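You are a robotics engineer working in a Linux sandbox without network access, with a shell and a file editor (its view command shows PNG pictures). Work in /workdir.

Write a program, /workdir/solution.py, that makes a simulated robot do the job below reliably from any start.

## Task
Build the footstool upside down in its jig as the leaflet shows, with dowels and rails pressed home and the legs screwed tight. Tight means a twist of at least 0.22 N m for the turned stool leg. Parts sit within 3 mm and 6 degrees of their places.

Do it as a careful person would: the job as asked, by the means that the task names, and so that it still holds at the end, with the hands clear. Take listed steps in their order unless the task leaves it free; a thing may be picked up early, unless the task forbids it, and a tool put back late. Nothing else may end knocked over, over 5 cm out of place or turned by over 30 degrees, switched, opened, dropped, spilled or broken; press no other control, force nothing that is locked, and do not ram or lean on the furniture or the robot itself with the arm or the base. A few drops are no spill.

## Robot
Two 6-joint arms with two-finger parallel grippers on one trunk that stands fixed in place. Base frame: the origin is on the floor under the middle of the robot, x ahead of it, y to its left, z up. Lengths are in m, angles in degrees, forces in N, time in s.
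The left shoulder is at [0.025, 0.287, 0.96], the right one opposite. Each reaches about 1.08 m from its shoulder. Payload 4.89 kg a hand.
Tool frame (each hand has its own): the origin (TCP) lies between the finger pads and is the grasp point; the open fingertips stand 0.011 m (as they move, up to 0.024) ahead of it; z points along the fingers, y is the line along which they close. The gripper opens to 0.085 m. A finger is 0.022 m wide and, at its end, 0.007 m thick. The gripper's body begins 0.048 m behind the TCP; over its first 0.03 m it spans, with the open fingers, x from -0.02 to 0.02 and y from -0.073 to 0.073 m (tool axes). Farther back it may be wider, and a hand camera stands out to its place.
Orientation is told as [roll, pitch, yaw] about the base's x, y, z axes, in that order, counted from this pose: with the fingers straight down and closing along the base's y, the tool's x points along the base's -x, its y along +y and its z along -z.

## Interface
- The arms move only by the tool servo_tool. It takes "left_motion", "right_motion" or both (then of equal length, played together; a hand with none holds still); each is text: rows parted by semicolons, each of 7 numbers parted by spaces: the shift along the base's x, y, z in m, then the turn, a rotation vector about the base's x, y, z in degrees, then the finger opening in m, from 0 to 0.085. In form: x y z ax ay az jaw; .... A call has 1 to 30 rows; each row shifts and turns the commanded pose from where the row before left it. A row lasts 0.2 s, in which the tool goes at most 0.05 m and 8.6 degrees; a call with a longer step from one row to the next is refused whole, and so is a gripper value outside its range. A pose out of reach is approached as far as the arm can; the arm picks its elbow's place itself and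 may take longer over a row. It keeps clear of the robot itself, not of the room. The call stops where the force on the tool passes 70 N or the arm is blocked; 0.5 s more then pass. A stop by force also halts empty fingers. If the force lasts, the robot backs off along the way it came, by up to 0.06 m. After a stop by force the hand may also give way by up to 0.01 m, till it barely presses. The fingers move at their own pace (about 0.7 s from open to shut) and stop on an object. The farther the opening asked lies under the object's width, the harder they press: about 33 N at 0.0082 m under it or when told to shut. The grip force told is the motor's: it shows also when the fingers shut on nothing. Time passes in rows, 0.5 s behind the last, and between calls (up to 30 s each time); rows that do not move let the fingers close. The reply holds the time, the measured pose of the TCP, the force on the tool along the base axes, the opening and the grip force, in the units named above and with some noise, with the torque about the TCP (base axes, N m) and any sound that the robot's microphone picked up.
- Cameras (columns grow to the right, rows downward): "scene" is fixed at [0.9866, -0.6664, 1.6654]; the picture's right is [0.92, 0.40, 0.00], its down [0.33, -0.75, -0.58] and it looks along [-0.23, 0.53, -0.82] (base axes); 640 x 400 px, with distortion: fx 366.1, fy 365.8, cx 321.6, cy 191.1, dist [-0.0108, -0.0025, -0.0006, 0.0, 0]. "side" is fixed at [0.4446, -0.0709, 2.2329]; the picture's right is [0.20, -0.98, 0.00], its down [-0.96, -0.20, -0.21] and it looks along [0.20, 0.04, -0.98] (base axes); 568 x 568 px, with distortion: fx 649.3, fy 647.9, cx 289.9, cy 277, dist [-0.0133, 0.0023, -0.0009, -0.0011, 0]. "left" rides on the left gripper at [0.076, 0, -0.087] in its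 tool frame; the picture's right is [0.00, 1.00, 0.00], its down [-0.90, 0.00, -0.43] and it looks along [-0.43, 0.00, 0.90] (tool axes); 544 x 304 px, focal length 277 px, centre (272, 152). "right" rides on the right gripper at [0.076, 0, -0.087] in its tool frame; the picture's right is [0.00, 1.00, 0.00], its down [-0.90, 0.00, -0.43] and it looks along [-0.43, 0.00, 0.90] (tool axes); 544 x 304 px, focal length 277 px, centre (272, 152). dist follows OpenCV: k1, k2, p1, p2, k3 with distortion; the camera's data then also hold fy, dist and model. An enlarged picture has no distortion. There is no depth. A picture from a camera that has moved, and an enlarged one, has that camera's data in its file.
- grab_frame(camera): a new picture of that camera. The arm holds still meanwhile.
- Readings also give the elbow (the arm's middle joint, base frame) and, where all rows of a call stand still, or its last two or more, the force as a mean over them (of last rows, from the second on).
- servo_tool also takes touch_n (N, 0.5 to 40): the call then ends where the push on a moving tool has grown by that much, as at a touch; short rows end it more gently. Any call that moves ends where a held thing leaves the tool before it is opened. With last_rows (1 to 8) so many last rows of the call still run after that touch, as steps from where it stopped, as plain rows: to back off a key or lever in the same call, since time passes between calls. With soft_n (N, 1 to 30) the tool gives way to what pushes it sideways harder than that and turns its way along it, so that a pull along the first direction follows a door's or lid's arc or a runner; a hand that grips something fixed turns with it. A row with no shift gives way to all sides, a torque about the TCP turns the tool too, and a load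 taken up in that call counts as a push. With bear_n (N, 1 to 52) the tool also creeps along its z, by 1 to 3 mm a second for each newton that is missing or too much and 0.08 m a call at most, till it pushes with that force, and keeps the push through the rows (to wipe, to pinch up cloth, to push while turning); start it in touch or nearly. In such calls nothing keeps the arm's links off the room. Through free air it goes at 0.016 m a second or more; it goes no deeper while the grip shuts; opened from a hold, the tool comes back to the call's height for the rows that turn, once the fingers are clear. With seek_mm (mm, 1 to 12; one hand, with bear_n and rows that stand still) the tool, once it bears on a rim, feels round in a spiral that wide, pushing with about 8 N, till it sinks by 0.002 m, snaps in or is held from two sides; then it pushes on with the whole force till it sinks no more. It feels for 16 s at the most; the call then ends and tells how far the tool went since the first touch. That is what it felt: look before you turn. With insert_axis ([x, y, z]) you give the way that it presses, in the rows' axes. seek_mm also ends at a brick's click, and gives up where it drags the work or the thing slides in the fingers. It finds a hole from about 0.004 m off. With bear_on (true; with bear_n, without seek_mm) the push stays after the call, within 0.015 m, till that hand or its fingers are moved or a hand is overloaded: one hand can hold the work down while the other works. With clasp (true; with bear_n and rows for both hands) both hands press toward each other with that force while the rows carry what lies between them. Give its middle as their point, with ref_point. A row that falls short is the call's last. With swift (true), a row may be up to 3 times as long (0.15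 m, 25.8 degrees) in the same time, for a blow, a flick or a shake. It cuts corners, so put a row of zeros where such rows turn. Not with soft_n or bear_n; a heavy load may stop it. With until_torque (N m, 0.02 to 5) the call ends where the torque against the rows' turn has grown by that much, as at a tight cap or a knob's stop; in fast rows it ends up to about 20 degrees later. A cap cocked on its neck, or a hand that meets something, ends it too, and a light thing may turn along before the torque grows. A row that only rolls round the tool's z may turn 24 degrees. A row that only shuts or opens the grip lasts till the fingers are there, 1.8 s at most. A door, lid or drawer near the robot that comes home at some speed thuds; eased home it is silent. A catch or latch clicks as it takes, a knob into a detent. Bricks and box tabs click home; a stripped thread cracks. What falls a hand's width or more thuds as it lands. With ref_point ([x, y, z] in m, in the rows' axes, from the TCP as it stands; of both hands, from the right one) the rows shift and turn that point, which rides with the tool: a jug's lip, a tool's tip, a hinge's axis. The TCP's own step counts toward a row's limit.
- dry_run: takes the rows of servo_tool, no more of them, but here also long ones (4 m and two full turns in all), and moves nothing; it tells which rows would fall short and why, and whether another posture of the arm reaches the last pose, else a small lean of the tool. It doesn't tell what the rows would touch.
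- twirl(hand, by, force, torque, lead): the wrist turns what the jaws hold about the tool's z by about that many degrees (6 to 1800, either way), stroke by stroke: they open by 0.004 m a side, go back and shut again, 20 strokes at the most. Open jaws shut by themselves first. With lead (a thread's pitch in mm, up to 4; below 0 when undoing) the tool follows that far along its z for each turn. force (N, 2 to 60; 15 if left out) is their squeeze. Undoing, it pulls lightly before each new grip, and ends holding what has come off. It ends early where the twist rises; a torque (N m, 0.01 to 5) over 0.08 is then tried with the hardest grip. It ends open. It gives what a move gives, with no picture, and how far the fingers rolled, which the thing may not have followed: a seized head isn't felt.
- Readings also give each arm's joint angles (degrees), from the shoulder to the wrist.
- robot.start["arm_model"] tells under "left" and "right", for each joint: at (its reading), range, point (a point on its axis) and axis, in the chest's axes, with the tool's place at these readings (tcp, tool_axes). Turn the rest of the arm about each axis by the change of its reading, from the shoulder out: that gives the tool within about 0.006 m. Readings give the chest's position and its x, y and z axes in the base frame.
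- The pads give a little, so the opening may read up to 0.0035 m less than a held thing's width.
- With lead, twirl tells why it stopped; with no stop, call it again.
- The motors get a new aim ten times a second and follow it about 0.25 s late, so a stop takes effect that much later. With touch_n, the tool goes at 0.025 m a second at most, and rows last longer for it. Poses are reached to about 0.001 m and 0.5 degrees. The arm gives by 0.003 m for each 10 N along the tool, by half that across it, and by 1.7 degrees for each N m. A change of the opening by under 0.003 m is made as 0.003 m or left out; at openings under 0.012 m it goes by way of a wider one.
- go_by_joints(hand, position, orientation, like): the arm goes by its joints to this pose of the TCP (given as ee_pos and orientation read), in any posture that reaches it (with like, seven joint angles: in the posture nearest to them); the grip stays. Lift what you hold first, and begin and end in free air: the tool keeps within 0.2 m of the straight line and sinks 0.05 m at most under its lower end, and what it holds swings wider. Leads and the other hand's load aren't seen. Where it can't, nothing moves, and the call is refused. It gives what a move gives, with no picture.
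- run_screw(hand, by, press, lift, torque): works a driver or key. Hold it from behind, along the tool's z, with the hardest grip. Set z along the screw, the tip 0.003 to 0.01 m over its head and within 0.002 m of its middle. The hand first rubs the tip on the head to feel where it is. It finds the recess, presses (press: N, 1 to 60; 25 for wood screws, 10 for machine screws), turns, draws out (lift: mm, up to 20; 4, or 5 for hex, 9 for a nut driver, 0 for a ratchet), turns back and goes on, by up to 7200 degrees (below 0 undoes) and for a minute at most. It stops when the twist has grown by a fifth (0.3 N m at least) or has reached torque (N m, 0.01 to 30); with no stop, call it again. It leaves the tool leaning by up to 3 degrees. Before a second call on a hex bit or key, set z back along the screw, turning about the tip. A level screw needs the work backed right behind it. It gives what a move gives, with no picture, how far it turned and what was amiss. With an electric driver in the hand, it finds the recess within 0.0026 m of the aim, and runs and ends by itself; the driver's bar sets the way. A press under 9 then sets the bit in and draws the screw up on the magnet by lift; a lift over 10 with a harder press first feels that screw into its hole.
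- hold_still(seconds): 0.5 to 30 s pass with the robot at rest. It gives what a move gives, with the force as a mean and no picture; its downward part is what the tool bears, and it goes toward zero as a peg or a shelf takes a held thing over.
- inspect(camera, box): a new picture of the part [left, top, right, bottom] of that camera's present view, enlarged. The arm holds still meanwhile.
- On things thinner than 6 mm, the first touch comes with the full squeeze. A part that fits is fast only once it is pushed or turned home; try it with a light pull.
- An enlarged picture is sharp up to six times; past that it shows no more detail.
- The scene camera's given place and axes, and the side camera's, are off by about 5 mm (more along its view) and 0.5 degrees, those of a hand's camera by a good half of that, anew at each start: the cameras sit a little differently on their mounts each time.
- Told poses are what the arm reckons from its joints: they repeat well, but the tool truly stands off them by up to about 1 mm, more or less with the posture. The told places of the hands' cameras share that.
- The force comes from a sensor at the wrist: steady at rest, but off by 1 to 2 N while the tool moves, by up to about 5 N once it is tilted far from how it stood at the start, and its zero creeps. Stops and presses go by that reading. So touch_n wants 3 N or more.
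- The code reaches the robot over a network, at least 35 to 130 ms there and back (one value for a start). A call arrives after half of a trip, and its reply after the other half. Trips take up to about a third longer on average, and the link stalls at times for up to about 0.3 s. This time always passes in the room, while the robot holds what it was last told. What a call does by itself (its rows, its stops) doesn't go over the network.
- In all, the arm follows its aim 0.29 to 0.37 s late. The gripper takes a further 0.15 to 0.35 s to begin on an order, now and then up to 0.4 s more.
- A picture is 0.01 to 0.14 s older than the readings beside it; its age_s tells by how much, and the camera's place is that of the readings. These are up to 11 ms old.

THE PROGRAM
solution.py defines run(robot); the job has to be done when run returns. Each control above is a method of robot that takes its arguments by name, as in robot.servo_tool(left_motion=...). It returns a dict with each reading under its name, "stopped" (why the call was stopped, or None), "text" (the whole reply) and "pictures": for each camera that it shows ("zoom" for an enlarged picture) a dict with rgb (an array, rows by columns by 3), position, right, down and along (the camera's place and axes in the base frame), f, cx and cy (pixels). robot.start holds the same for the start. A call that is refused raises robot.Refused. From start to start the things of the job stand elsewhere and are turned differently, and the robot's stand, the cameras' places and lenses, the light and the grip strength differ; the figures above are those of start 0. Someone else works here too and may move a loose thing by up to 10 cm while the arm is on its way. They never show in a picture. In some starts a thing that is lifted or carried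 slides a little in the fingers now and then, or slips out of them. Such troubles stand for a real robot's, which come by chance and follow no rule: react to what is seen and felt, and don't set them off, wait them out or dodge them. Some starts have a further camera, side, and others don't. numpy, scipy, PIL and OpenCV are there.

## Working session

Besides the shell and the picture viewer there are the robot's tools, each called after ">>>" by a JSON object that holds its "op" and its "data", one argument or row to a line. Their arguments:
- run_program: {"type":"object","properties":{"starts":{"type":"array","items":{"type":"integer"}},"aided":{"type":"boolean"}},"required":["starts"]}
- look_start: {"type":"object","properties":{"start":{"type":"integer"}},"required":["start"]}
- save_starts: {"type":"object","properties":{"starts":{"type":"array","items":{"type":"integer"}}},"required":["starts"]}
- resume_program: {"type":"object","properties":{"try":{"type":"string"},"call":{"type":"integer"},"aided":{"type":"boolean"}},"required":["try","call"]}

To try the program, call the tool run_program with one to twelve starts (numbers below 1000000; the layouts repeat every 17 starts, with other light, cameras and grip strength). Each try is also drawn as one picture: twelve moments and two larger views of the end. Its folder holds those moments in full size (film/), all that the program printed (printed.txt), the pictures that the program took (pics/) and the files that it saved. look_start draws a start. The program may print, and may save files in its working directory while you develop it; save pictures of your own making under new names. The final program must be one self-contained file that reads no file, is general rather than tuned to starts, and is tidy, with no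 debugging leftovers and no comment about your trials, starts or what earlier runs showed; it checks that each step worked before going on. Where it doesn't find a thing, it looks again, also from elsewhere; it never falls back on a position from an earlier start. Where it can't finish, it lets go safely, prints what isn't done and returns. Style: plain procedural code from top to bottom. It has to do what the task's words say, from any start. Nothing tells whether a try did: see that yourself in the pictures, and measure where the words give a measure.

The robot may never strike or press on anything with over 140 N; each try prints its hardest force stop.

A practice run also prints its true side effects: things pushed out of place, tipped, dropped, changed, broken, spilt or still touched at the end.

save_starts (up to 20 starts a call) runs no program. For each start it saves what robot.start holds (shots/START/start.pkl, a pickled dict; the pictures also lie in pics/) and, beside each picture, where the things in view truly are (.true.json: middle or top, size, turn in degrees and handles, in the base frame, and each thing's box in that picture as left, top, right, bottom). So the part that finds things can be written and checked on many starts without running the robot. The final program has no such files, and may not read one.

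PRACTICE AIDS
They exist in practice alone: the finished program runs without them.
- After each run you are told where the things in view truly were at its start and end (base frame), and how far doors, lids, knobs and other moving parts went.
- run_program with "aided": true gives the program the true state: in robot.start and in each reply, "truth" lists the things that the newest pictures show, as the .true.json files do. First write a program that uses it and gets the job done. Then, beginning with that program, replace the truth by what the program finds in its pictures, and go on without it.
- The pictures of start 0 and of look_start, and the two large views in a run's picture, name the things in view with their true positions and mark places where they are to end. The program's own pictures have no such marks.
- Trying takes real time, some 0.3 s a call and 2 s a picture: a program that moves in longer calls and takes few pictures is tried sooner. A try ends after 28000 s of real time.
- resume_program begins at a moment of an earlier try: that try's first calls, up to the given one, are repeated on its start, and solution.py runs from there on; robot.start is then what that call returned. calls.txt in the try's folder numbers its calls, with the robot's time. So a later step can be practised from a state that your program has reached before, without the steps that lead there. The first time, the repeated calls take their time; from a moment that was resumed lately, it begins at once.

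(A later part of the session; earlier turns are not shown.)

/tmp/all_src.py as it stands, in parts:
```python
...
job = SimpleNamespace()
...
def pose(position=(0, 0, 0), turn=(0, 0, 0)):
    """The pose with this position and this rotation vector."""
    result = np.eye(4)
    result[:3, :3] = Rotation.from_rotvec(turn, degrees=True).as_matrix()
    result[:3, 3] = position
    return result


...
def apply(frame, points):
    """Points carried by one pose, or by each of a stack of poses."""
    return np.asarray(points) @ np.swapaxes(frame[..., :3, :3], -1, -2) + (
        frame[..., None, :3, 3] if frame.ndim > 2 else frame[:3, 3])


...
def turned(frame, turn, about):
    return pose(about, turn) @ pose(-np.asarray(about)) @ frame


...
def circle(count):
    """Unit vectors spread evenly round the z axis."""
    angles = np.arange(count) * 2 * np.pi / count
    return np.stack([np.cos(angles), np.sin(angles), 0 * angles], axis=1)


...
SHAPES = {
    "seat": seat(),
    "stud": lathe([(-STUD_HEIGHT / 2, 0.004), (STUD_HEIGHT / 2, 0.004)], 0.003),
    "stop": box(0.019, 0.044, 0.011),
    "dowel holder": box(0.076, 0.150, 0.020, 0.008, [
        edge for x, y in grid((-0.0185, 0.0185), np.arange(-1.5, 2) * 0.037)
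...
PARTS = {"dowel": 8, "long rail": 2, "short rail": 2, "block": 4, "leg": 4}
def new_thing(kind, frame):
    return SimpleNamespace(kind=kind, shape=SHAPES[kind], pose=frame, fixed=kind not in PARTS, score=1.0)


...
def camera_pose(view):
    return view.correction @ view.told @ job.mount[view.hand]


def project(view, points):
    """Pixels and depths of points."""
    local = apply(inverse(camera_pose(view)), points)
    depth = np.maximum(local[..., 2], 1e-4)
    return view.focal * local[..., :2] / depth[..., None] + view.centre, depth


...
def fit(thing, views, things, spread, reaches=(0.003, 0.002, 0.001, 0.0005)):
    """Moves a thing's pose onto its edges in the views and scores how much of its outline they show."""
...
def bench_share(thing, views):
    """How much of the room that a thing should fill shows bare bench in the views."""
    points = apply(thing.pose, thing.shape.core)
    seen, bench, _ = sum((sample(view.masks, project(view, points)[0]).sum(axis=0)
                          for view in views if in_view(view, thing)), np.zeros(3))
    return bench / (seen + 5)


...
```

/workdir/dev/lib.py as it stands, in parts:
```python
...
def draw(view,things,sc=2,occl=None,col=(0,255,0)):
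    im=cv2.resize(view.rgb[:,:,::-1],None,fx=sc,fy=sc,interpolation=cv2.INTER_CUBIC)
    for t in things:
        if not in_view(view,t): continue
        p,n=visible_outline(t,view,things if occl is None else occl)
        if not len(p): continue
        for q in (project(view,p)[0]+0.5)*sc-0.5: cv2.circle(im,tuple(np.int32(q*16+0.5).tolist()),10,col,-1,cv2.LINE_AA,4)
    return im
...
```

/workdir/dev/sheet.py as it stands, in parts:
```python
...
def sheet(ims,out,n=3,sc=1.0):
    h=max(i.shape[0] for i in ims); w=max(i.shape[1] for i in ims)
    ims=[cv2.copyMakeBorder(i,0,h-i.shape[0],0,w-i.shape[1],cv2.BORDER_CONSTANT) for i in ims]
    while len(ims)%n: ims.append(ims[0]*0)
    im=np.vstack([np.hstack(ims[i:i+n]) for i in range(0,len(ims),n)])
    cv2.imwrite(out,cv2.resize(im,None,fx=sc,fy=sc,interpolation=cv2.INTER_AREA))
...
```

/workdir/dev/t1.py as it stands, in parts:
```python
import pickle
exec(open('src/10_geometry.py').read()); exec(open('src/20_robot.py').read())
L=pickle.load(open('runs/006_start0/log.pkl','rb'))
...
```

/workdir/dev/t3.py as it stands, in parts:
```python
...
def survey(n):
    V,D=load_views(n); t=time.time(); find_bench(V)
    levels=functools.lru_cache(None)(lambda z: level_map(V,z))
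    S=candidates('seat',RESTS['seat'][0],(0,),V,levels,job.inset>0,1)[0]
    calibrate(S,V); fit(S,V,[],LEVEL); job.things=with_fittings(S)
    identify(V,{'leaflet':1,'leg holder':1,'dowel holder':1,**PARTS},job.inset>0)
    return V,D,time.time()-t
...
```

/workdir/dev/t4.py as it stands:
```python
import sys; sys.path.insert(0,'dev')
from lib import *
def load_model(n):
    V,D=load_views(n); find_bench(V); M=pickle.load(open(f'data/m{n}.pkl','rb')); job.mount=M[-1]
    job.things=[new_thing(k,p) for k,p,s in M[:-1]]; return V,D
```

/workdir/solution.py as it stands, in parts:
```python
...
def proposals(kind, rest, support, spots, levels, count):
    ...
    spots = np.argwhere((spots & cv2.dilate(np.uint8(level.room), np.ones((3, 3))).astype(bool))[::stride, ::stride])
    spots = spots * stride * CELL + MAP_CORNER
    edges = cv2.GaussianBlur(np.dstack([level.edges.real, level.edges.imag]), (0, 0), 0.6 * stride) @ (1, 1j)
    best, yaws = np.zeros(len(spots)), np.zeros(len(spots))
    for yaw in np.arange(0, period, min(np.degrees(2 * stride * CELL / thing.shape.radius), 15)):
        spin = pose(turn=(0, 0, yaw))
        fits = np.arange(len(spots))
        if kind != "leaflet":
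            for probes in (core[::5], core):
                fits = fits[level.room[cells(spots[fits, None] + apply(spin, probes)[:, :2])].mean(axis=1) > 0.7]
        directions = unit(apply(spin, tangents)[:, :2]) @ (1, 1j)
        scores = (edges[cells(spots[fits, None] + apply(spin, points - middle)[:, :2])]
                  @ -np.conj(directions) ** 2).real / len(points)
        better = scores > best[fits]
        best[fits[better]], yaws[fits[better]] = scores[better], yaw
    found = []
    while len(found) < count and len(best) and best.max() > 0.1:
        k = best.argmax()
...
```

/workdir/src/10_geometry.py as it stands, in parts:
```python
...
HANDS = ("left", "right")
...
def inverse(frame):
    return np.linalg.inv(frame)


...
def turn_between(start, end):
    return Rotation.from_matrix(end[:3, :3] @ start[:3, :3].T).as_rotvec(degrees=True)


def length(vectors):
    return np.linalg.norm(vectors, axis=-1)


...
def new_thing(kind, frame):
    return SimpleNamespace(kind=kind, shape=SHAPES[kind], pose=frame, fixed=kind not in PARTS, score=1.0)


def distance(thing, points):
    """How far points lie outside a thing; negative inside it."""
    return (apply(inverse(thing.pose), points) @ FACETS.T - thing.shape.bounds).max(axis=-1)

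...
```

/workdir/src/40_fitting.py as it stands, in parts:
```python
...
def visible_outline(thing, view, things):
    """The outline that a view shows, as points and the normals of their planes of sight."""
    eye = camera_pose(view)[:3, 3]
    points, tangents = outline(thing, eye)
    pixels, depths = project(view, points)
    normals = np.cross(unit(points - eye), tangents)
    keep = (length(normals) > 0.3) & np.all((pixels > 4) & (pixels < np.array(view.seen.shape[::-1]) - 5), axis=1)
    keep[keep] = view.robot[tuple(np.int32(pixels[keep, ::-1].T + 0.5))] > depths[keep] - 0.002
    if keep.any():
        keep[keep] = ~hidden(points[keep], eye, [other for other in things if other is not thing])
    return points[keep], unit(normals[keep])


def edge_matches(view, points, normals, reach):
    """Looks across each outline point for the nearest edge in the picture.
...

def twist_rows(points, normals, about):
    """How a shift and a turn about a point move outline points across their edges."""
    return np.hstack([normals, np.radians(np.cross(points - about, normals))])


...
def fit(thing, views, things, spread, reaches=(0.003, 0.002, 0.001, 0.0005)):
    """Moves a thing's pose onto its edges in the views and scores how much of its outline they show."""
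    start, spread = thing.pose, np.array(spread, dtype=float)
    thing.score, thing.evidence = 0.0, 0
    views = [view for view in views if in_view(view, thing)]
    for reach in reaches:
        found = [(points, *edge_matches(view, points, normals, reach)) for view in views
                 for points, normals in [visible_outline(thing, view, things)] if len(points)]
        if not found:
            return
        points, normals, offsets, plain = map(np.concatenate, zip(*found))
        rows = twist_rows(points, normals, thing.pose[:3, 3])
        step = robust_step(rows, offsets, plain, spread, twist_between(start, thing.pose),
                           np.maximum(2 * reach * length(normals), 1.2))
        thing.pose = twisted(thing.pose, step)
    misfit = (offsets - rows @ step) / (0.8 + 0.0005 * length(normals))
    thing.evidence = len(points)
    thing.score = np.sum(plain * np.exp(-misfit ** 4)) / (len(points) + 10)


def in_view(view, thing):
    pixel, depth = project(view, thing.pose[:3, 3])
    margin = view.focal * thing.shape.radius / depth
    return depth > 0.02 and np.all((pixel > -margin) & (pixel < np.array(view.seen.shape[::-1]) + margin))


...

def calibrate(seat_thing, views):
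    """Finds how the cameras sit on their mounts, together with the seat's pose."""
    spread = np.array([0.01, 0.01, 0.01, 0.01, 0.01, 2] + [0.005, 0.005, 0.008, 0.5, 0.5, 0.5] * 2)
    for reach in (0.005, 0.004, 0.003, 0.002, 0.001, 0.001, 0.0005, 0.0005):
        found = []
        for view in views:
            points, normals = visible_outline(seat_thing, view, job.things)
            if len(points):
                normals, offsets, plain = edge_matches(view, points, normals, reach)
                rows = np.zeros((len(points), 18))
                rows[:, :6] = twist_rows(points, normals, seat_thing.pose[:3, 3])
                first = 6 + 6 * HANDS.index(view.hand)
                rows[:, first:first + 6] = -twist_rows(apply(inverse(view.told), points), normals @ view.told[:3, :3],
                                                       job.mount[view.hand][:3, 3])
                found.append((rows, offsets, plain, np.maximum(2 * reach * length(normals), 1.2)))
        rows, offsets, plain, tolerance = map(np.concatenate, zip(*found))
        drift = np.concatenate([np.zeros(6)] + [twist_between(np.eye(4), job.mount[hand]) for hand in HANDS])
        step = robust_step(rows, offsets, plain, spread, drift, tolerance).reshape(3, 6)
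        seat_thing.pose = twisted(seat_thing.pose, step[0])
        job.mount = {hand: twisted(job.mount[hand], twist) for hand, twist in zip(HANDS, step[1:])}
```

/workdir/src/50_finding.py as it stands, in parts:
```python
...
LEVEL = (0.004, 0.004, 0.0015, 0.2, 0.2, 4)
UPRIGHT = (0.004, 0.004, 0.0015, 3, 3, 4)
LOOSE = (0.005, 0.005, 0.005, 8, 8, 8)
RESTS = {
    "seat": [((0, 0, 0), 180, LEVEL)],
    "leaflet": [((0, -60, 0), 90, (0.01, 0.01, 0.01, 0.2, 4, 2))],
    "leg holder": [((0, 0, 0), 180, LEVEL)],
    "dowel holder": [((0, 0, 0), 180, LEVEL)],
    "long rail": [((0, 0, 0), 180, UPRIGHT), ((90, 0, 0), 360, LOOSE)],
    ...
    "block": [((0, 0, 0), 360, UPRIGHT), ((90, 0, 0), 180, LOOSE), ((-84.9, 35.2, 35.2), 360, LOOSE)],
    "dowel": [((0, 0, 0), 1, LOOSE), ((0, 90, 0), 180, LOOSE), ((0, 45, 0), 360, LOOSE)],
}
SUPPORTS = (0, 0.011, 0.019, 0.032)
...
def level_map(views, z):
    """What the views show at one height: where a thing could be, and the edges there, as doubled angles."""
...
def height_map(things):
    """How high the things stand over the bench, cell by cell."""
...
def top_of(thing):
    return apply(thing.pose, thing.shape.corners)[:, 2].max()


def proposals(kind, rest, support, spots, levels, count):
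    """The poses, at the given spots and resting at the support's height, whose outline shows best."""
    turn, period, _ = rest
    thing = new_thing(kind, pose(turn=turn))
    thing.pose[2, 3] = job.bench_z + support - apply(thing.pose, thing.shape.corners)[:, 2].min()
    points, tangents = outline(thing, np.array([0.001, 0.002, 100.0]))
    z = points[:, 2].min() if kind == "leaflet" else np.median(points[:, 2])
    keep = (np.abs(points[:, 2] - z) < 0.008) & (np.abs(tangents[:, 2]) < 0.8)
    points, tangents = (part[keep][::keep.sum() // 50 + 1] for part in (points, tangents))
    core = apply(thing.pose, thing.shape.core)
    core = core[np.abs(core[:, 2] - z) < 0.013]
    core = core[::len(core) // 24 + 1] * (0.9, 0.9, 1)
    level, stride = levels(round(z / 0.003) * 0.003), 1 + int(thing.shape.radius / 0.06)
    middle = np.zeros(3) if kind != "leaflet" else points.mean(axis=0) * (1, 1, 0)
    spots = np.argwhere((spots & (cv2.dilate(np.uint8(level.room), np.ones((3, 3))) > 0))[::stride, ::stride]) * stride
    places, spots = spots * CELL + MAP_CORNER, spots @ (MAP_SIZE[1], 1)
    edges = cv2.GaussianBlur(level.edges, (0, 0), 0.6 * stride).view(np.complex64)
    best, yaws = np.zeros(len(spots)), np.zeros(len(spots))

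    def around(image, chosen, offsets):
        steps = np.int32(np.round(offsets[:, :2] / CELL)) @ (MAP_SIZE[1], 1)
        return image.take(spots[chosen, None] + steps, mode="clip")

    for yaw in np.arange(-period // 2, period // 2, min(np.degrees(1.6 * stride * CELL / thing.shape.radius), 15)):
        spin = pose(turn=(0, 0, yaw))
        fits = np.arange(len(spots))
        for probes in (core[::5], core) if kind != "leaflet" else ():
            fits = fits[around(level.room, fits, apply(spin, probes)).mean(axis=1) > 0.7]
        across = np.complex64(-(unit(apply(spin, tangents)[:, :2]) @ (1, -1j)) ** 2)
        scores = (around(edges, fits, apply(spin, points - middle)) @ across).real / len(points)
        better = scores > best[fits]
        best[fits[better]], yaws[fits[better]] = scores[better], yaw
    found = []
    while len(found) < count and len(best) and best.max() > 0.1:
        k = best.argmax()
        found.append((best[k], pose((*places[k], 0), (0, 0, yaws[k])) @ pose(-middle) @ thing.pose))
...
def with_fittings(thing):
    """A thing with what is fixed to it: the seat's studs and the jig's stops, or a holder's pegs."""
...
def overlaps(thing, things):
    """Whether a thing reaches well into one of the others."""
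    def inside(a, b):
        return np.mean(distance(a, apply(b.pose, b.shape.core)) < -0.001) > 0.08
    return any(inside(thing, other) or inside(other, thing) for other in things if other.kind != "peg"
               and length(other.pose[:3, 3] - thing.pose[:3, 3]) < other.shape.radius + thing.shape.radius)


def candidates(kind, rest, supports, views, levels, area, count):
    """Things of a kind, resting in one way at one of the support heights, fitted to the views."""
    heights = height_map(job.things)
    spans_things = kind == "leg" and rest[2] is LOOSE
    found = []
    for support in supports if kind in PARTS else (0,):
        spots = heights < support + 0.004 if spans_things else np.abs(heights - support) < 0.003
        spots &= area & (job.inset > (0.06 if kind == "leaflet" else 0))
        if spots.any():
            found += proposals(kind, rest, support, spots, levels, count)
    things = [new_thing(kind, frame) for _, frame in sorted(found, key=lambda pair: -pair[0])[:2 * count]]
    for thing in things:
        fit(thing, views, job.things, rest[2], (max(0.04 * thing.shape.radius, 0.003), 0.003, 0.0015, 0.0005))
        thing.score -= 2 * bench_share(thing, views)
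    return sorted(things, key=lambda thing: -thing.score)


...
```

```bash
cd /workdir; python3 - <<'E'
s=open('src/50_finding.py').read()
s=s.replace("1 + int(thing.shape.radius / 0.06)","min(1 + int(thing.shape.radius / 0.06), 2)")
s=s.replace('''        for probes in (core[::5], core) if kind != "leaflet" else ():
            fits = fits[around(level.room, fits, apply(spin, probes)).mean(axis=1) > 0.7]''','''        for probes in (core[::5], core):
            fits = fits[around(level.room, fits, apply(spin, probes - middle)).mean(axis=1) > 0.7]''')
a=s.index('def candidates')
s=s[:a]+'''def candidates(kind, rests, supports, views, levels, area, count):
    """Things of a kind, resting in one of these ways at one of these heights, fitted to the views."""
    heights = height_map(job.things)
    things = []
    for rest in rests:
        spans_things = kind == "leg" and rest[2] is LOOSE
        found = []
        for support in supports if kind in PARTS else (0,):
            spots = heights < support + 0.004 if spans_things else np.abs(heights - support) < 0.003
            spots &= area & (job.inset > (0.06 if kind == "leaflet" else 0))
            if spots.any():
                found += proposals(kind, rest, support, spots, levels, count)
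        for _, frame in sorted(found, key=lambda pair: -pair[0])[:2 * count]:
            thing = new_thing(kind, frame)
            fit(thing, views, job.things, rest[2], (max(0.04 * thing.shape.radius, 0.003), 0.003, 0.0015, 0.0005))
            thing.score -= 2 * bench_share(thing, views)
            things.append(thing)
    return sorted(things, key=lambda thing: -thing.score)


def identify(views, wanted, area):
    """Adds things to the model of the bench, the plainest first, till it has the wanted number of each."""
    levels = functools.lru_cache(None)(lambda z: level_map(views, z))

    def missing(kind):
        return wanted.get(kind, 0) - sum(thing.kind == kind for thing in job.things)

    for least_score, rests, supports in ((0.56, 1, SUPPORTS[:1]), (0.56, 2, SUPPORTS), (0.4, 3, SUPPORTS)):
        for kind in filter(lambda kind: missing(kind) > 0, RESTS):
            for thing in candidates(kind, RESTS[kind][:rests], supports, views, levels, area, missing(kind) + 3):
                if missing(kind) > 0 and thing.score > least_score and not overlaps(thing, job.things):
                    job.things += with_fittings(thing)


'''
open('src/50_finding.py','w').write(s)
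s=open('dev/t3.py').read()
s=s.replace("candidates('seat',RESTS['seat'][0],","candidates('seat',RESTS['seat'],")
open('dev/t3.py','w').write(s)
E
OMP_NUM_THREADS=1 python3 dev/t3.py "[0,14,15,16,5,4]"; python3 - <<'E'
import sys; sys.path.insert(0,'/workdir/dev')
from t4 import *
V,D=load_model(15)
ims=[]
c=np.array([0.965,-0.167,0.754])
for v in V:
    p,d=project(v,c)
    if 30<p[0]<514 and 30<p[1]<274:
        im=draw(v,job.things,5); x,y=np.int32(p*5); ims.append(im[y-140:y+140,x-140:x+140])
V,D=load_model(5); c=np.array([0.731,-0.27,0.76])
for v in V:
    p,d=project(v,c)
    if 50<p[0]<494 and 50<p[1]<254:
        im=draw(v,job.things,3); x,y=np.int32(p*3); ims.append(im[y-140:y+140,x-140:x+140])
sheet(ims,'v/a.png',6,1)
E
```

```text
== 0 7.9s front 0.581 seat [ 0.7907 -0.0003  0.757 ]
   seat: 0.75 | leaflet: 0.83<61 | leg holder: 0.60 | dowel holder: 0.79 | long rail: 0.89/1.8 0.87/1.8 | short rail: 0.89/1.4 0.88/1.3 | leg: 0.81 0.80 0.73 0.72 | block: 0.79/2.0 0.78/2.1 0.76/2.3 0.76/1.1 | dowel: 0.76/1.3 0.76/1.4 0.75/2.3 0.74/1.2 0.73/1.0 0.69/0.8 0.67/2.0<4 0.66/1.1
== 14 8.2s front 0.575 seat [0.7899 0.0493 0.7582]
   seat: 0.72 | leaflet: 0.83<60 | leg holder: 0.65 | dowel holder: 0.72 | long rail: 0.92/0.7 0.90/0.4 | short rail: 0.88/0.3 0.88/0.5 | leg: 0.77 0.67 0.65 0.88<91 | block: 0.69/0.6 0.66/1.0 0.66/1.2 0.63/0.8 | dowel: 0.67/2.3 0.66/2.4 0.65/1.8 0.65/1.8 0.63/1.6 0.63/1.2<3 0.63/1.9<5 0.58/2.1
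== 15 10.0s front 0.582 seat [0.7897 0.0497 0.7584]
   seat: 0.77 | leaflet: 0.85<61 | leg holder: 0.70 | dowel holder: 0.72 | long rail: 0.93/0.2 0.88/0.4 | short rail: 0.90/0.6 0.88/1.1 | leg: 0.79 0.77 0.75 0.70 | block: 0.78/0.8 0.76/1.1 0.75/0.4 0.73/0.5 | dowel: 0.74/1.1 0.74/0.9 0.74/1.4 0.72/1.0 0.70/1.4 0.70/1.2 0.62/1.0 0.52/122.2<94
== 16 7.4s front 0.631 seat [0.8396 0.0001 0.7587]
   seat: 0.67 | leaflet: 0.83<61 | leg holder: 0.64 | dowel holder: 0.73 | long rail: 0.90/0.7 0.87/0.7 | short rail: 0.91/1.2 0.86/1.4 | leg: 0.79 0.72 0.71 0.64 | block: 0.69/1.1 0.68/0.3 0.68/1.0 0.66/1.3 | dowel: 0.69/1.8 0.69/2.9 0.68/1.8<4 0.67/1.7 0.66/2.1 0.60/2.1 0.57/2.3 0.80/3.0<91
== 5 16.2s front 0.581 seat [0.7903 0.0503 0.7582]
   seat: 0.73 | leaflet: 0.88<61 | leg holder: 0.58 | dowel holder: 0.59 | long rail: 0.93/1.2 0.91/1.1 | short rail: 0.88/0.7 0.86/0.5 | leg: 0.80 0.80 0.86<92 0.86<93 | block: 0.76/0.9 0.74/0.9 0.69/1.1 MISSING | dowel: 0.76/0.5 0.74/1.0 0.73/1.2 0.71/0.7 0.70/0.6 0.67/0.8 0.65/0.7 0.65/0.5
== 4 11.7s front 0.630 seat [0.8399 0.0004 0.7583]
   seat: 0.79 | leaflet: 0.90<62 | leg holder: 0.66 | dowel holder: 0.82 | long rail: 0.93/0.5 0.86/0.7 | short rail: 0.93/1.1 0.89/0.7 | leg: 0.80 0.78 0.91<92 0.87<91 | block: 0.79/1.4 0.77/0.6 0.76/0.7 0.75/0.9 | dowel: 0.76/0.8 0.75/0.6 0.71/0.8 0.71/0.6 0.69/1.0 0.67/0.7 0.66/0.5 0.54/1.1
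```

View /workdir/v/a.png

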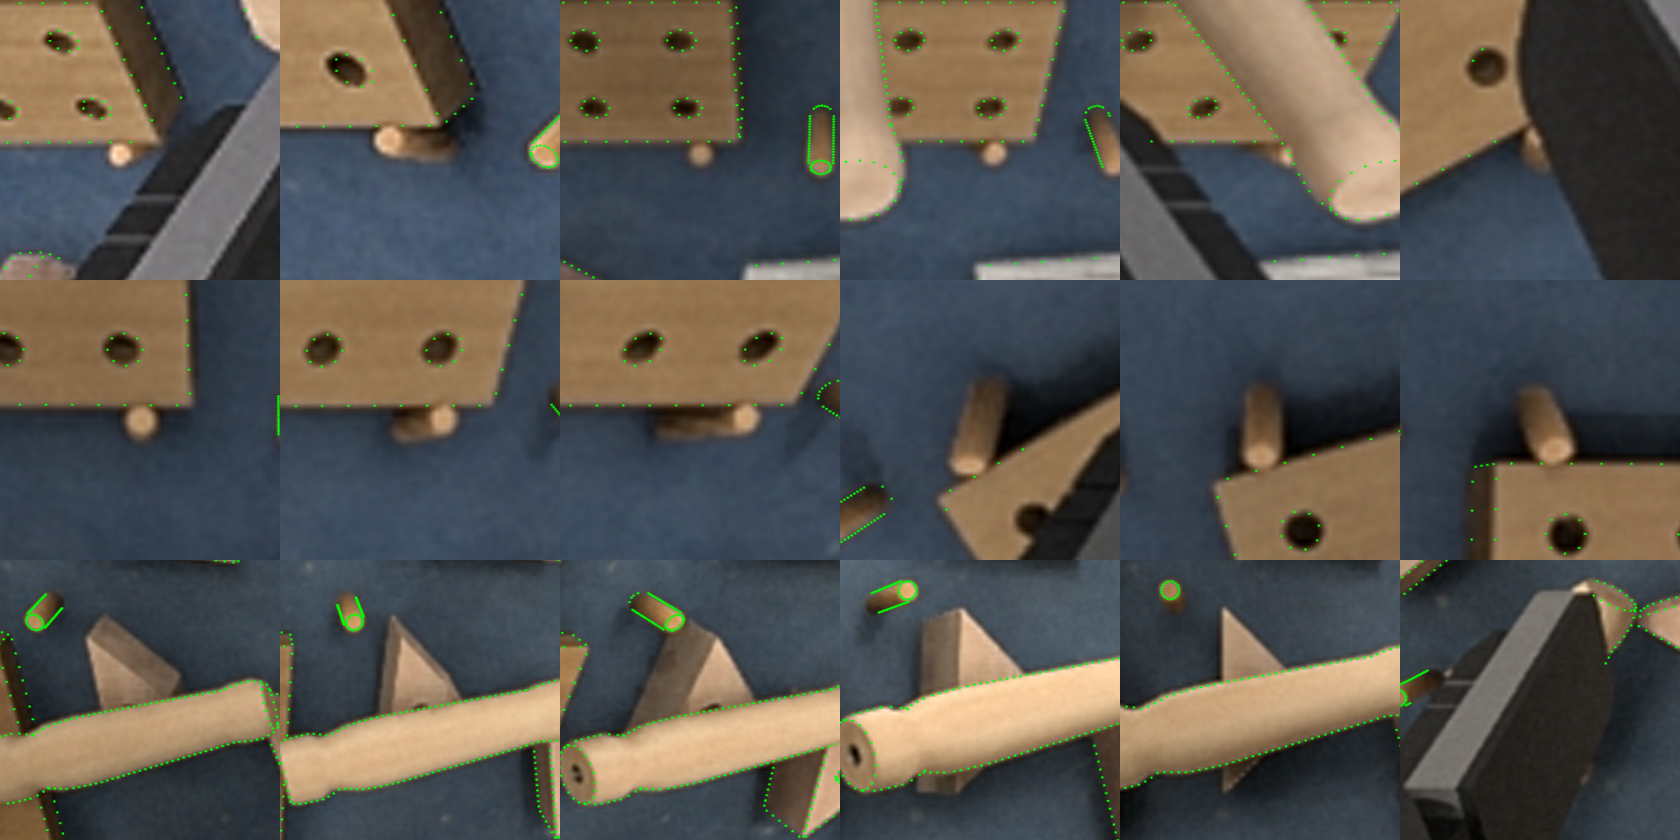

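```bash
cd /workdir; python3 - <<'E'
s=open('src/50_finding.py').read()
a=s.index('def candidates')
s=s[:a]+'''def candidates(kind, rests, supports, lean, views, levels, area, count):
    """Things of a kind, resting in one of these ways at one of these heights, fitted to the views."""
    heights = height_map([thing for thing in job.things if thing.kind != "leg" or is_upright(thing)])
    things = []
    for rest in rests:
        spans_things = kind == "leg" and rest[2] is LOOSE
        found = []
        for support in supports if kind in PARTS else (0,):
            spots = heights < support + 0.004 if spans_things else np.abs(heights - support) < 0.003
            spots &= area & (job.inset > (0.06 if kind == "leaflet" else 0))
            if spots.any():
                found += proposals(kind, rest, support, spots, levels, count)
        for _, frame in sorted(found, key=lambda pair: -pair[0])[:2 * count]:
            things.append(settle(kind, frame, rest[2], views))
            if lean and kind in PARTS and rest is rests[0]:
                top = np.array([*frame[:2, 3], top_of(new_thing(kind, frame))])
                angle = min(np.degrees(0.012 / SHAPES[kind].radius), 28)
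                things += [settle(kind, turned(frame, angle * axis, top), LOOSE, views) for axis in circle(6)]
    return sorted(things, key=lambda thing: -thing.score)


def is_upright(thing):
    return abs(thing.pose[2, 2]) > 0.99


def settle(kind, frame, spread, views):
    """A thing fitted from a rough pose. Its score falls where bare bench shows through it."""
    thing = new_thing(kind, frame)
    fit(thing, views, job.things, spread, (max(0.04 * thing.shape.radius, 0.003), 0.003, 0.0015, 0.0005))
    thing.score -= 2 * bench_share(thing, views)
    return thing


def identify(views, wanted, area):
    """Adds things to the model of the bench, the plainest first, till it has the wanted number of each."""
    levels = functools.lru_cache(None)(lambda z: level_map(views, z))

    def missing(kind):
        return wanted.get(kind, 0) - sum(thing.kind == kind for thing in job.things)

    for least_score, rests, supports, lean in ((0.56, 1, SUPPORTS[:1], False), (0.56, 2, SUPPORTS, False),
                                               (0.42, 3, SUPPORTS, True)):
        for kind in filter(lambda kind: missing(kind) > 0, RESTS):
            for thing in candidates(kind, RESTS[kind][:rests], supports, lean, views, levels, area, missing(kind) + 3):
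                if missing(kind) > 0 and thing.score > least_score and not overlaps(thing, job.things):
                    job.things += with_fittings(thing)


'''
s=s.replace(''', ((0, 45, 0), 360, LOOSE)],
}''','''],
}''')
open('src/50_finding.py','w').write(s)
s=open('dev/t3.py').read()
s=s.replace("RESTS['seat'],(0,),V,","RESTS['seat'],(0,),False,V,")
open('dev/t3.py','w').write(s)
E
OMP_NUM_THREADS=1 python3 dev/t3.py "[15,5]"; cat > dev/t5.py <<'E'
import sys; sys.path.insert(0,'/workdir/dev')
from t4 import *
import multiprocessing as mp
cv2.setNumThreads(1)
def ph(n):
    V,D=load_model(n); levels=functools.lru_cache(None)(lambda z: level_map(V,z)); out=[]
    for kind in ('dowel','block','leg','short rail'):
        C=[t for t in candidates(kind,RESTS[kind],SUPPORTS,False,V,levels,job.inset>0,4) if not overlaps(t,job.things)][:2]
        out+=['%s %.2f n%d %s t%.0f'%(kind,t.score,t.evidence,(t.pose[:3,3]*1000).round().astype(int),np.degrees(np.arccos(t.pose[2,2]))) for t in C if t.score>0.35]
    return f'{n}: '+' | '.join(out)
with mp.Pool(2) as p:
    for r in p.imap(ph,eval(sys.argv[1])): print(r,flush=True)
E
OMP_NUM_THREADS=1 python3 dev/t5.py "[15,0,3,8,12,14]"
```

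```text
== 15 10.6s front 0.582 seat [0.7897 0.0497 0.7584]
   seat: 0.77 | leaflet: 0.85<61 | leg holder: 0.70 | dowel holder: 0.72 | long rail: 0.93/0.2 0.88/0.4 | short rail: 0.90/0.6 0.88/1.1 | leg: 0.79 0.77 0.75 0.70 | block: 0.78/0.8 0.76/1.1 0.75/0.4 0.73/0.5 | dowel: 0.74/1.1 0.74/0.9 0.74/1.4 0.72/1.0 0.70/1.4 0.70/1.2 0.62/1.0 0.79/0.9<31
== 5 18.6s front 0.581 seat [0.7903 0.0503 0.7582]
   seat: 0.73 | leaflet: 0.88<61 | leg holder: 0.58 | dowel holder: 0.59 | long rail: 0.93/1.2 0.91/1.1 | short rail: 0.88/0.7 0.86/0.5 | leg: 0.80 0.80 0.86<92 0.86<93 | block: 0.76/0.9 0.74/0.9 0.69/1.1 MISSING | dowel: 0.76/0.5 0.74/1.0 0.73/1.2 0.71/0.7 0.70/0.6 0.67/0.8 0.65/0.7 0.65/0.5
15: dowel 0.52 n297 [931   0 738] t94 | dowel 0.50 n237 [932  96 738] t90
0: dowel 0.39 n780 [833 155 757] t86
3: dowel 0.36 n569 [914 112 758] t102 | dowel 0.35 n555 [832 308 755] t79
8: dowel 0.37 n721 [916  62 755] t115 | dowel 0.36 n574 [832 255 756] t80 | block 0.61 n16 [1216  392  760] t90
12: dowel 0.41 n698 [832 105 757] t84
14: dowel 0.37 n723 [916  12 756] t118
```

```bash
cd /workdir; python3 - <<'E'
s=open('src/50_finding.py').read()
s=s.replace('''    """A thing fitted from a rough pose. Its score falls where bare bench shows through it."""''','''    """A thing fitted from a rough pose. Its score falls where bare bench shows through it or it has sunk in."""''')
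s=s.replace('''    thing.score -= 2 * bench_share(thing, views)
    return thing''','''    sunk = job.bench_z - apply(thing.pose, thing.shape.corners)[:, 2].min()
    thing.score -= 2 * bench_share(thing, views) + (kind in PARTS) * 50 * max(sunk - 0.002, 0)
    return thing''')
open('src/50_finding.py','w').write(s)
s=open('src/40_fitting.py').read()
s=s.replace("(len(points) + 10)","(len(points) + 15)")
open('src/40_fitting.py','w').write(s)
E
OMP_NUM_THREADS=1 python3 - <<'E'
import sys; sys.path.insert(0,'/workdir/dev')
from t4 import *
V,D=load_model(5); levels=functools.lru_cache(None)(lambda z: level_map(V,z))
heights = height_map([thing for thing in job.things if thing.kind != "leg" or is_upright(thing)])
for s,p in proposals('block',RESTS['block'][0],0,(heights<0.003)&(job.inset>0),levels,8):
    t=settle('block',p,UPRIGHT,V); print(round(s,2),p[:3,3],t.pose[:3,3],Rotation.from_matrix(t.pose[:3,:3]).as_rotvec(degrees=True),round(t.score,2),t.evidence,overlaps(t,job.things))
for yaw in (90,-90):
    t=settle('block',pose((0.731,-0.27,0.7555),(0,0,yaw))@pose((0,-0.0033,0)),UPRIGHT,V); print(t.pose[:3,3],t.score,t.evidence,overlaps(t,job.things))
print([t.pose[:3,3] for t in job.things if t.kind=='leg'])
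E
```

```text
0.18 [ 0.7155 -0.268   0.7555] [ 0.7151 -0.267   0.7554] [  2.6891   0.8371 107.9631] -0.43 474 False
0.18 [ 0.72   -0.283   0.7555] [ 0.7213 -0.2842  0.7562] [-2.315   2.3348 94.0612] -0.19 459 False
0.17 [1.188  0.2585 0.7555] [1.188  0.2585 0.7555] [ 0.      0.     91.2523] 0.0 0 False
0.17 [ 1.2525 -0.2065  0.7555] [ 1.2543 -0.2043  0.755 ] [  1.4587  -0.7345 -89.0798] -0.88 459 False
0.17 [ 0.738  -0.2515  0.7555] [ 0.7423 -0.2469  0.7575] [  4.4158  -3.7283 -74.0801] -0.38 247 True
0.16 [ 0.744  -0.277   0.7555] [ 0.7445 -0.2726  0.7582] [  2.1472  -2.7823 -75.7298] -0.13 224 False
0.15 [ 1.2525 -0.451   0.7555] [ 1.2524 -0.4513  0.7551] [ -0.9392   0.7987 -90.0645] -0.93 400 False
0.15 [1.179  0.2855 0.7555] [1.179  0.2855 0.7555] [  -0.      -0.    -142.083] 0.0 0 False
[ 0.7355 -0.2685  0.7564] -0.07913085863502889 245 False
[ 0.7315 -0.2717  0.7576] -0.3029643401911558 286 False
[array([ 1.0077, -0.3363,  0.8158]), array([ 0.9989, -0.182 ,  0.8158]), array([ 0.929 , -0.2608,  0.7816]), array([ 0.7386, -0.2713,  0.7871])]
```

```bash
cd /workdir
python3 - <<'E'
s=open('src/40_fitting.py').read()
a=s.index('def twist_rows'); b=s.index('def in_view')
s=s[:a]+'''def twist_rows(points, normals, frame):
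    """How a shift and a turn in a frame's axes, about its origin, move outline points across their edges."""
    normals = normals @ frame[:3, :3]
    return np.hstack([normals, np.radians(np.cross(apply(inverse(frame), points), normals))])


def twist_of(frame):
    return np.concatenate([frame[:3, 3], turn_between(np.eye(4), frame)])


def robust_step(rows, offsets, weights, spread, drift, tolerance):
    """Least squares that shuns outliers; the unknowns, already off by drift, stay within about spread."""
    step = np.zeros(rows.shape[1])
    for _ in range(4):
        weighted = rows.T * weights / (1 + ((offsets - rows @ step) / tolerance) ** 2) ** 2
        step = np.linalg.solve(weighted @ rows + np.diag(spread ** -2.0), weighted @ offsets - drift / spread ** 2)
    return step


def best_motion(group, views, things, spread, reaches, frame):
    """The motion that puts a rigid group of things on its edges in the views.

    The spread is how far it may go along and about the frame's axes. The score tells how much of the
    outline is then seen, and the firmness the same for the direction of motion that is shown worst."""
    spread, moved = np.array(spread, dtype=float), np.eye(4)
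    others = without(things, *group)
    for reach in reaches:
        copies = [new_thing(thing.kind, frame @ moved @ inverse(frame) @ thing.pose) for thing in group]
        found = [(points, *edge_matches(view, points, normals, reach))
                 for view in views for thing in copies if in_view(view, thing)
                 for points, normals in [visible_outline(thing, view, others + copies)] if len(points)]
        if not found:
            return SimpleNamespace(motion=np.eye(4), score=0.0, firmness=0.0, evidence=0)
        points, normals, offsets, plain = map(np.concatenate, zip(*found))
        rows = twist_rows(points, normals, frame)
        step = robust_step(rows, offsets, plain, spread, twist_of(moved), np.maximum(2 * reach * length(normals), 1.2))
        moved = pose(step[:3], step[3:]) @ moved
    support = plain * np.exp(-((offsets - rows @ step) / (0.8 + 0.0005 * length(normals))) ** 4)
    shown, possible = ((rows.T * weights) @ rows + np.diag(spread ** -2.0) for weights in (support, 1))
    return SimpleNamespace(motion=frame @ moved @ inverse(frame), score=support.sum() / (len(points) + 15),
                           firmness=np.linalg.eigvals(np.linalg.solve(possible, shown)).real.min(),
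                           evidence=len(points))


def fit(thing, views, spread, reaches=(0.003, 0.002, 0.001, 0.0005), frame=None):
    """A copy of a thing, moved onto its edges. Its score falls where bare bench shows through it."""
    frame = pose(thing.pose[:3, 3]) if frame is None else frame
    result = best_motion([thing], views, job.things, spread, reaches, frame)
    fitted = new_thing(thing.kind, result.motion @ thing.pose)
    fitted.score = result.score - 2 * bench_share(fitted, views)
    fitted.firmness, fitted.evidence = result.firmness, result.evidence
    return fitted


'''+s[b:]
a=s.index('def calibrate')
s=s[:a]+'''def calibrate(seat_thing, views):
    """Finds how the cameras sit on their mounts, together with the seat's pose."""
    spread = np.array([0.01, 0.01, 0.01, 0.01, 0.01, 2] + [0.005, 0.005, 0.008, 0.5, 0.5, 0.5] * 2)
    for reach in (0.006, 0.005, 0.004, 0.003, 0.002, 0.002, 0.001, 0.001, 0.0005, 0.0005):
        found = []
        for view in views:
            points, normals = visible_outline(seat_thing, view, job.things)
            if len(points):
                normals, offsets, plain = edge_matches(view, points, normals, reach)
                rows = np.zeros((len(points), 3, 6))
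                rows[:, 0] = twist_rows(points, normals, seat_thing.pose)
                rows[:, 1 + HANDS.index(view.hand)] = -twist_rows(points, normals, camera_pose(view))
                found.append((rows.reshape(-1, 18), offsets, plain, np.maximum(2 * reach * length(normals), 1.2)))
        rows, offsets, plain, tolerance = map(np.concatenate, zip(*found))
        drift = np.concatenate([np.zeros(6)] + [twist_of(job.mount[hand]) for hand in HANDS])
        seat_step, *mount_steps = (pose(*step) for step in
                                   robust_step(rows, offsets, plain, spread, drift, tolerance).reshape(3, 2, 3))
        seat_thing.pose = seat_thing.pose @ seat_step
        job.mount = {hand: job.mount[hand] @ step for hand, step in zip(HANDS, mount_steps)}


'''
s=s.replace("[other for other in things if other is not thing]","without(things, thing)")
open('src/40_fitting.py','w').write(s)

s=open('src/10_geometry.py').read()
s=s.replace('''fixed=kind not in PARTS, score=1.0)
''','''score=1.0)


def without(things, *left_out):
    return [thing for thing in things if not any(thing is other for other in left_out)]
''')
open('src/10_geometry.py','w').write(s)

s=open('src/50_finding.py').read()
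a=s.index('def settle'); b=s.index('def identify')
s=s[:a]+'''def settle(kind, frame, spread, views):
    """A thing fitted from a rough pose. A part that has sunk into the bench loses score."""
    thing = fit(new_thing(kind, frame), views, spread, (max(0.04 * SHAPES[kind].radius, 0.003), 0.003, 0.0015, 0.0005))
    thing.score -= (kind in PARTS) * 50 * max(job.bench_z - bottom_of(thing) - 0.002, 0)
    return thing


'''+s[b:]
s=s.replace('''def proposals''','''def bottom_of(thing):
    return apply(thing.pose, thing.shape.corners)[:, 2].min()


def proposals''')
s=s.replace("job.bench_z + support - apply(thing.pose, thing.shape.corners)[:, 2].min()","job.bench_z + support - bottom_of(thing)")
open('src/50_finding.py','w').write(s)
s=open('dev/t3.py').read()
s=s.replace("calibrate(S,V); fit(S,V,[],LEVEL);","calibrate(S,V); S=fit(S,V,LEVEL);")
open('dev/t3.py','w').write(s)
E
OMP_NUM_THREADS=1 python3 dev/t3.py "range(17)" | cut -c1-330
```

```text
== 0 8.1s front 0.581 seat [ 0.7906 -0.0003  0.7574]
   seat: 0.76 | leaflet: 0.83<61 | leg holder: 0.61 | dowel holder: 0.79 | long rail: 0.89/1.5 0.87/1.4 | short rail: 0.89/1.2 0.87/1.1 | leg: 0.81 0.79 0.73 0.73 | block: 0.79/1.6 0.78/1.9 0.76/0.8 0.76/2.0 | dowel: 0.76/1.8 0.75/1.0 0.75/1.2 0.73/1.1 0.72/0.9 0.69/0.7 0.66/1.7<4 0.65/0.8
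== 1 5.5s front 0.578 seat [0.7901 0.0001 0.7578]
   seat: 0.70 | leaflet: 0.89<60 | leg holder: 0.66 | dowel holder: 0.79 | long rail: 0.88/0.5 0.82/1.0 | short rail: 0.84/0.5 0.81/0.4 | leg: 0.78 0.78 0.78 0.69 | block: 0.75/1.1 0.74/1.0 0.74/0.9 0.68/0.9 | dowel: 0.70/0.9 0.69/0.7 0.69/1.2 0.69/1.4 0.68/0.7 0.67/1.0 0.65/1.4 0.64/1.3
== 2 5.3s front 0.581 seat [0.7894 0.0007 0.7579]
   seat: 0.70 | leaflet: 0.85<61 | leg holder: 0.65 | dowel holder: 0.82 | long rail: 0.86/1.1 0.81/0.4 | short rail: 0.85/1.0 0.80/1.1 | leg: 0.81 0.76 0.74 0.72 | block: 0.77/0.5 0.77/1.2 0.77/0.9 0.75/0.6 | dowel: 0.73/0.5 0.73/0.7 0.71/0.8 0.71/0.7 0.70/0.3 0.70/0.9 0.70/1.0 0.70/0.3
== 3 8.5s front 0.581 seat [0.789  0.1495 0.758 ]
   seat: 0.78 | leaflet: 0.85<60 | leg holder: 0.68 | dowel holder: 0.77 | long rail: 0.93/1.1 0.90/1.3 | short rail: 0.91/1.0 0.85/0.9 | leg: 0.76 0.73 0.87<92 0.83<92 | block: 0.78/0.4 0.76/1.0 0.75/1.4 0.74/0.7 | dowel: 0.72/1.0 0.72/1.4 0.71/1.0 0.70/1.3 0.70/0.7 0.69/1.4 0.68/0.9 0.64/1.1
== 4 12.6s front 0.630 seat [0.8399 0.0004 0.7583]
   seat: 0.78 | leaflet: 0.89<62 | leg holder: 0.66 | dowel holder: 0.82 | long rail: 0.92/0.5 0.85/0.7 | short rail: 0.93/1.1 0.89/0.7 | leg: 0.79 0.77 0.91<92 0.87<91 | block: 0.79/1.4 0.77/0.6 0.76/0.7 0.74/0.9 | dowel: 0.74/0.8 0.74/0.6 0.70/0.6 0.70/0.8 0.68/1.0 0.66/0.7 0.65/0.5 0.54/1.0
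== 5 18.8s front 0.581 seat [0.7903 0.0503 0.7582]
   seat: 0.73 | leaflet: 0.87<61 | leg holder: 0.57 | dowel holder: 0.58 | long rail: 0.93/1.2 0.91/1.1 | short rail: 0.88/0.7 0.85/0.5 | leg: 0.80 0.79 0.85<92 0.85<93 | block: 0.76/0.9 0.73/0.9 0.69/1.1 MISSING | dowel: 0.75/0.6 0.74/1.0 0.72/1.2 0.71/0.7 0.69/0.6 0.67/0.9 0.65/0.7 0.65/0.5
== 6 8.7s front 0.579 seat [0.7901 0.1498 0.7587]
   seat: 0.74 | leaflet: 0.81<60 | leg holder: 0.63 | dowel holder: 0.74 | long rail: 0.87/0.8 0.81/1.2 | short rail: 0.88/1.3 0.87/1.5 | leg: 0.77 0.76 0.65 0.67 | block: 0.76/1.2 0.71/1.4 0.70/2.4 0.67/1.2 | dowel: 0.72/1.1 0.69/0.9 0.69/0.7 0.69/0.8 0.68/2.0 0.65/1.1 0.65/1.3 0.64/0.8
== 7 5.6s front 0.579 seat [0.7892 0.1501 0.7583]
   seat: 0.76 | leaflet: 0.82<62 | leg holder: 0.66 | dowel holder: 0.73 | long rail: 0.90/0.4 0.89/0.7 | short rail: 0.88/0.6 0.87/0.9 | leg: 0.78 0.78 0.63 0.61 | block: 0.78/0.5 0.72/1.6 0.69/3.0 0.68/2.2 | dowel: 0.74/2.0 0.71/1.4 0.70/0.7 0.69/1.2<3 0.67/0.7 0.65/0.3 0.64/1.5 0.64/0.9
== 8 7.6s front 0.579 seat [0.7898 0.1003 0.7578]
   seat: 0.80 | leaflet: 0.87<60 | leg holder: 0.60 | dowel holder: 0.83 | long rail: 0.93/0.6 0.92/1.0 | short rail: 0.91/0.5 0.85/1.0 | leg: 0.78 0.76 0.76 0.73 | block: 0.81/1.0 0.80/1.2 0.80/1.3 0.76/1.4 | dowel: 0.76/0.7 0.76/0.9 0.73/0.5 0.72/0.8 0.70/0.7 0.68/0.7 0.62/1.3 0.62/0.5
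== 9 5.4s front 0.570 seat [0.7892 0.0995 0.7575]
   seat: 0.70 | leaflet: 0.87<61 | leg holder: 0.71 | dowel holder: 0.78 | long rail: 0.91/0.7 0.91/1.0 | short rail: 0.87/1.0 0.83/0.6 | leg: 0.80 0.78 0.78 0.69 | block: 0.74/1.7 0.72/2.0 0.72/0.7 0.68/1.0 | dowel: 0.72/1.5 0.72/1.4 0.69/1.5 0.68/1.4 0.68/1.3 0.66/1.7 0.65/1.3 0.64/2.2
== 10 5.0s front 0.575 seat [ 0.7898 -0.0497  0.7577]
   seat: 0.67 | leaflet: 0.86<60 | leg holder: 0.67 | dowel holder: 0.73 | long rail: 0.89/0.9 0.87/0.6 | short rail: 0.86/0.6 0.84/0.6 | leg: 0.76 0.75 0.72 0.68 | block: 0.68/0.6 0.65/1.4 0.65/0.3 0.63/0.9 | dowel: 0.71/1.3<3 0.67/0.8 0.65/1.1 0.65/1.1 0.64/1.3 0.60/0.8 0.60/0.9 0.59/1.3
== 11 7.4s front 0.576 seat [0.7902 0.0001 0.7579]
   seat: 0.80 | leaflet: 0.86<61 | leg holder: 0.71 | dowel holder: 0.87 | long rail: 0.94/0.7 0.89/1.0 | short rail: 0.91/0.7 0.89/0.3 | leg: 0.84 0.82 0.82 0.79 | block: 0.82/1.0 0.82/1.4 0.81/0.7 0.81/1.0 | dowel: 0.77/0.5 0.76/0.7 0.74/0.9 0.73/0.3 0.70/0.4 0.70/0.2 0.68/0.4 0.78/1.0<89
== 12 8.7s front 0.584 seat [ 0.7898 -0.0499  0.7579]
   seat: 0.81 | leaflet: 0.87<60 | leg holder: 0.58 | dowel holder: 0.82 | long rail: 0.90/0.6 0.88/0.6 | short rail: 0.93/0.4 0.91/1.0 | leg: 0.79 0.77 0.70 0.61 | block: 0.81/1.1 0.81/1.0 0.77/0.9 0.70/1.2 | dowel: 0.77/0.5 0.76/0.6 0.75/0.6 0.74/0.5 0.72/0.3 0.71/0.3 0.71/0.1 0.61/0.7
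== 13 5.1s front 0.576 seat [0.7898 0.0996 0.758 ]
   seat: 0.76 | leaflet: 0.84<61 | leg holder: 0.66 | dowel holder: 0.76 | long rail: 0.93/1.0 0.91/0.8 | short rail: 0.86/0.9 0.82/1.0 | leg: 0.78 0.75 0.73 0.71 | block: 0.71/0.7 0.71/0.5 0.71/1.2 0.68/1.9 | dowel: 0.71/0.4 0.69/0.6 0.67/0.8 0.66/0.6 0.64/0.7 0.64/2.0 0.64/0.6 0.62/0.7
== 14 8.0s front 0.575 seat [0.7899 0.0493 0.7582]
   seat: 0.72 | leaflet: 0.83<60 | leg holder: 0.65 | dowel holder: 0.72 | long rail: 0.92/0.7 0.89/0.3 | short rail: 0.88/0.3 0.87/0.4 | leg: 0.77 0.67 0.65 0.88<91 | block: 0.69/0.6 0.66/1.0 0.66/1.2 0.62/0.7 | dowel: 0.66/2.2 0.65/1.7 0.65/2.3 0.65/1.7 0.63/1.5 0.63/1.1<3 0.63/1.9<5 0.58/2.0
== 15 10.9s front 0.582 seat [0.7897 0.0497 0.7584]
   seat: 0.77 | leaflet: 0.84<61 | leg holder: 0.70 | dowel holder: 0.72 | long rail: 0.93/0.2 0.88/0.4 | short rail: 0.89/0.6 0.88/1.0 | leg: 0.79 0.77 0.74 0.70 | block: 0.77/0.8 0.76/1.1 0.75/0.4 0.73/0.5 | dowel: 0.74/1.1 0.74/1.4 0.73/0.9 0.71/1.0 0.69/1.2 0.69/1.4 0.61/0.9 0.78/0.8<31
== 16 7.6s front 0.631 seat [0.8396 0.0001 0.7587]
   seat: 0.67 | leaflet: 0.82<61 | leg holder: 0.64 | dowel holder: 0.73 | long rail: 0.90/0.7 0.86/0.7 | short rail: 0.90/1.2 0.86/1.4 | leg: 0.79 0.71 0.70 0.64 | block: 0.69/1.1 0.68/0.3 0.67/1.0 0.66/1.3 | dowel: 0.69/2.9 0.68/1.8 0.67/1.8<4 0.66/1.7 0.65/2.1 0.59/2.1 0.56/2.3 0.79/3.0<91
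```

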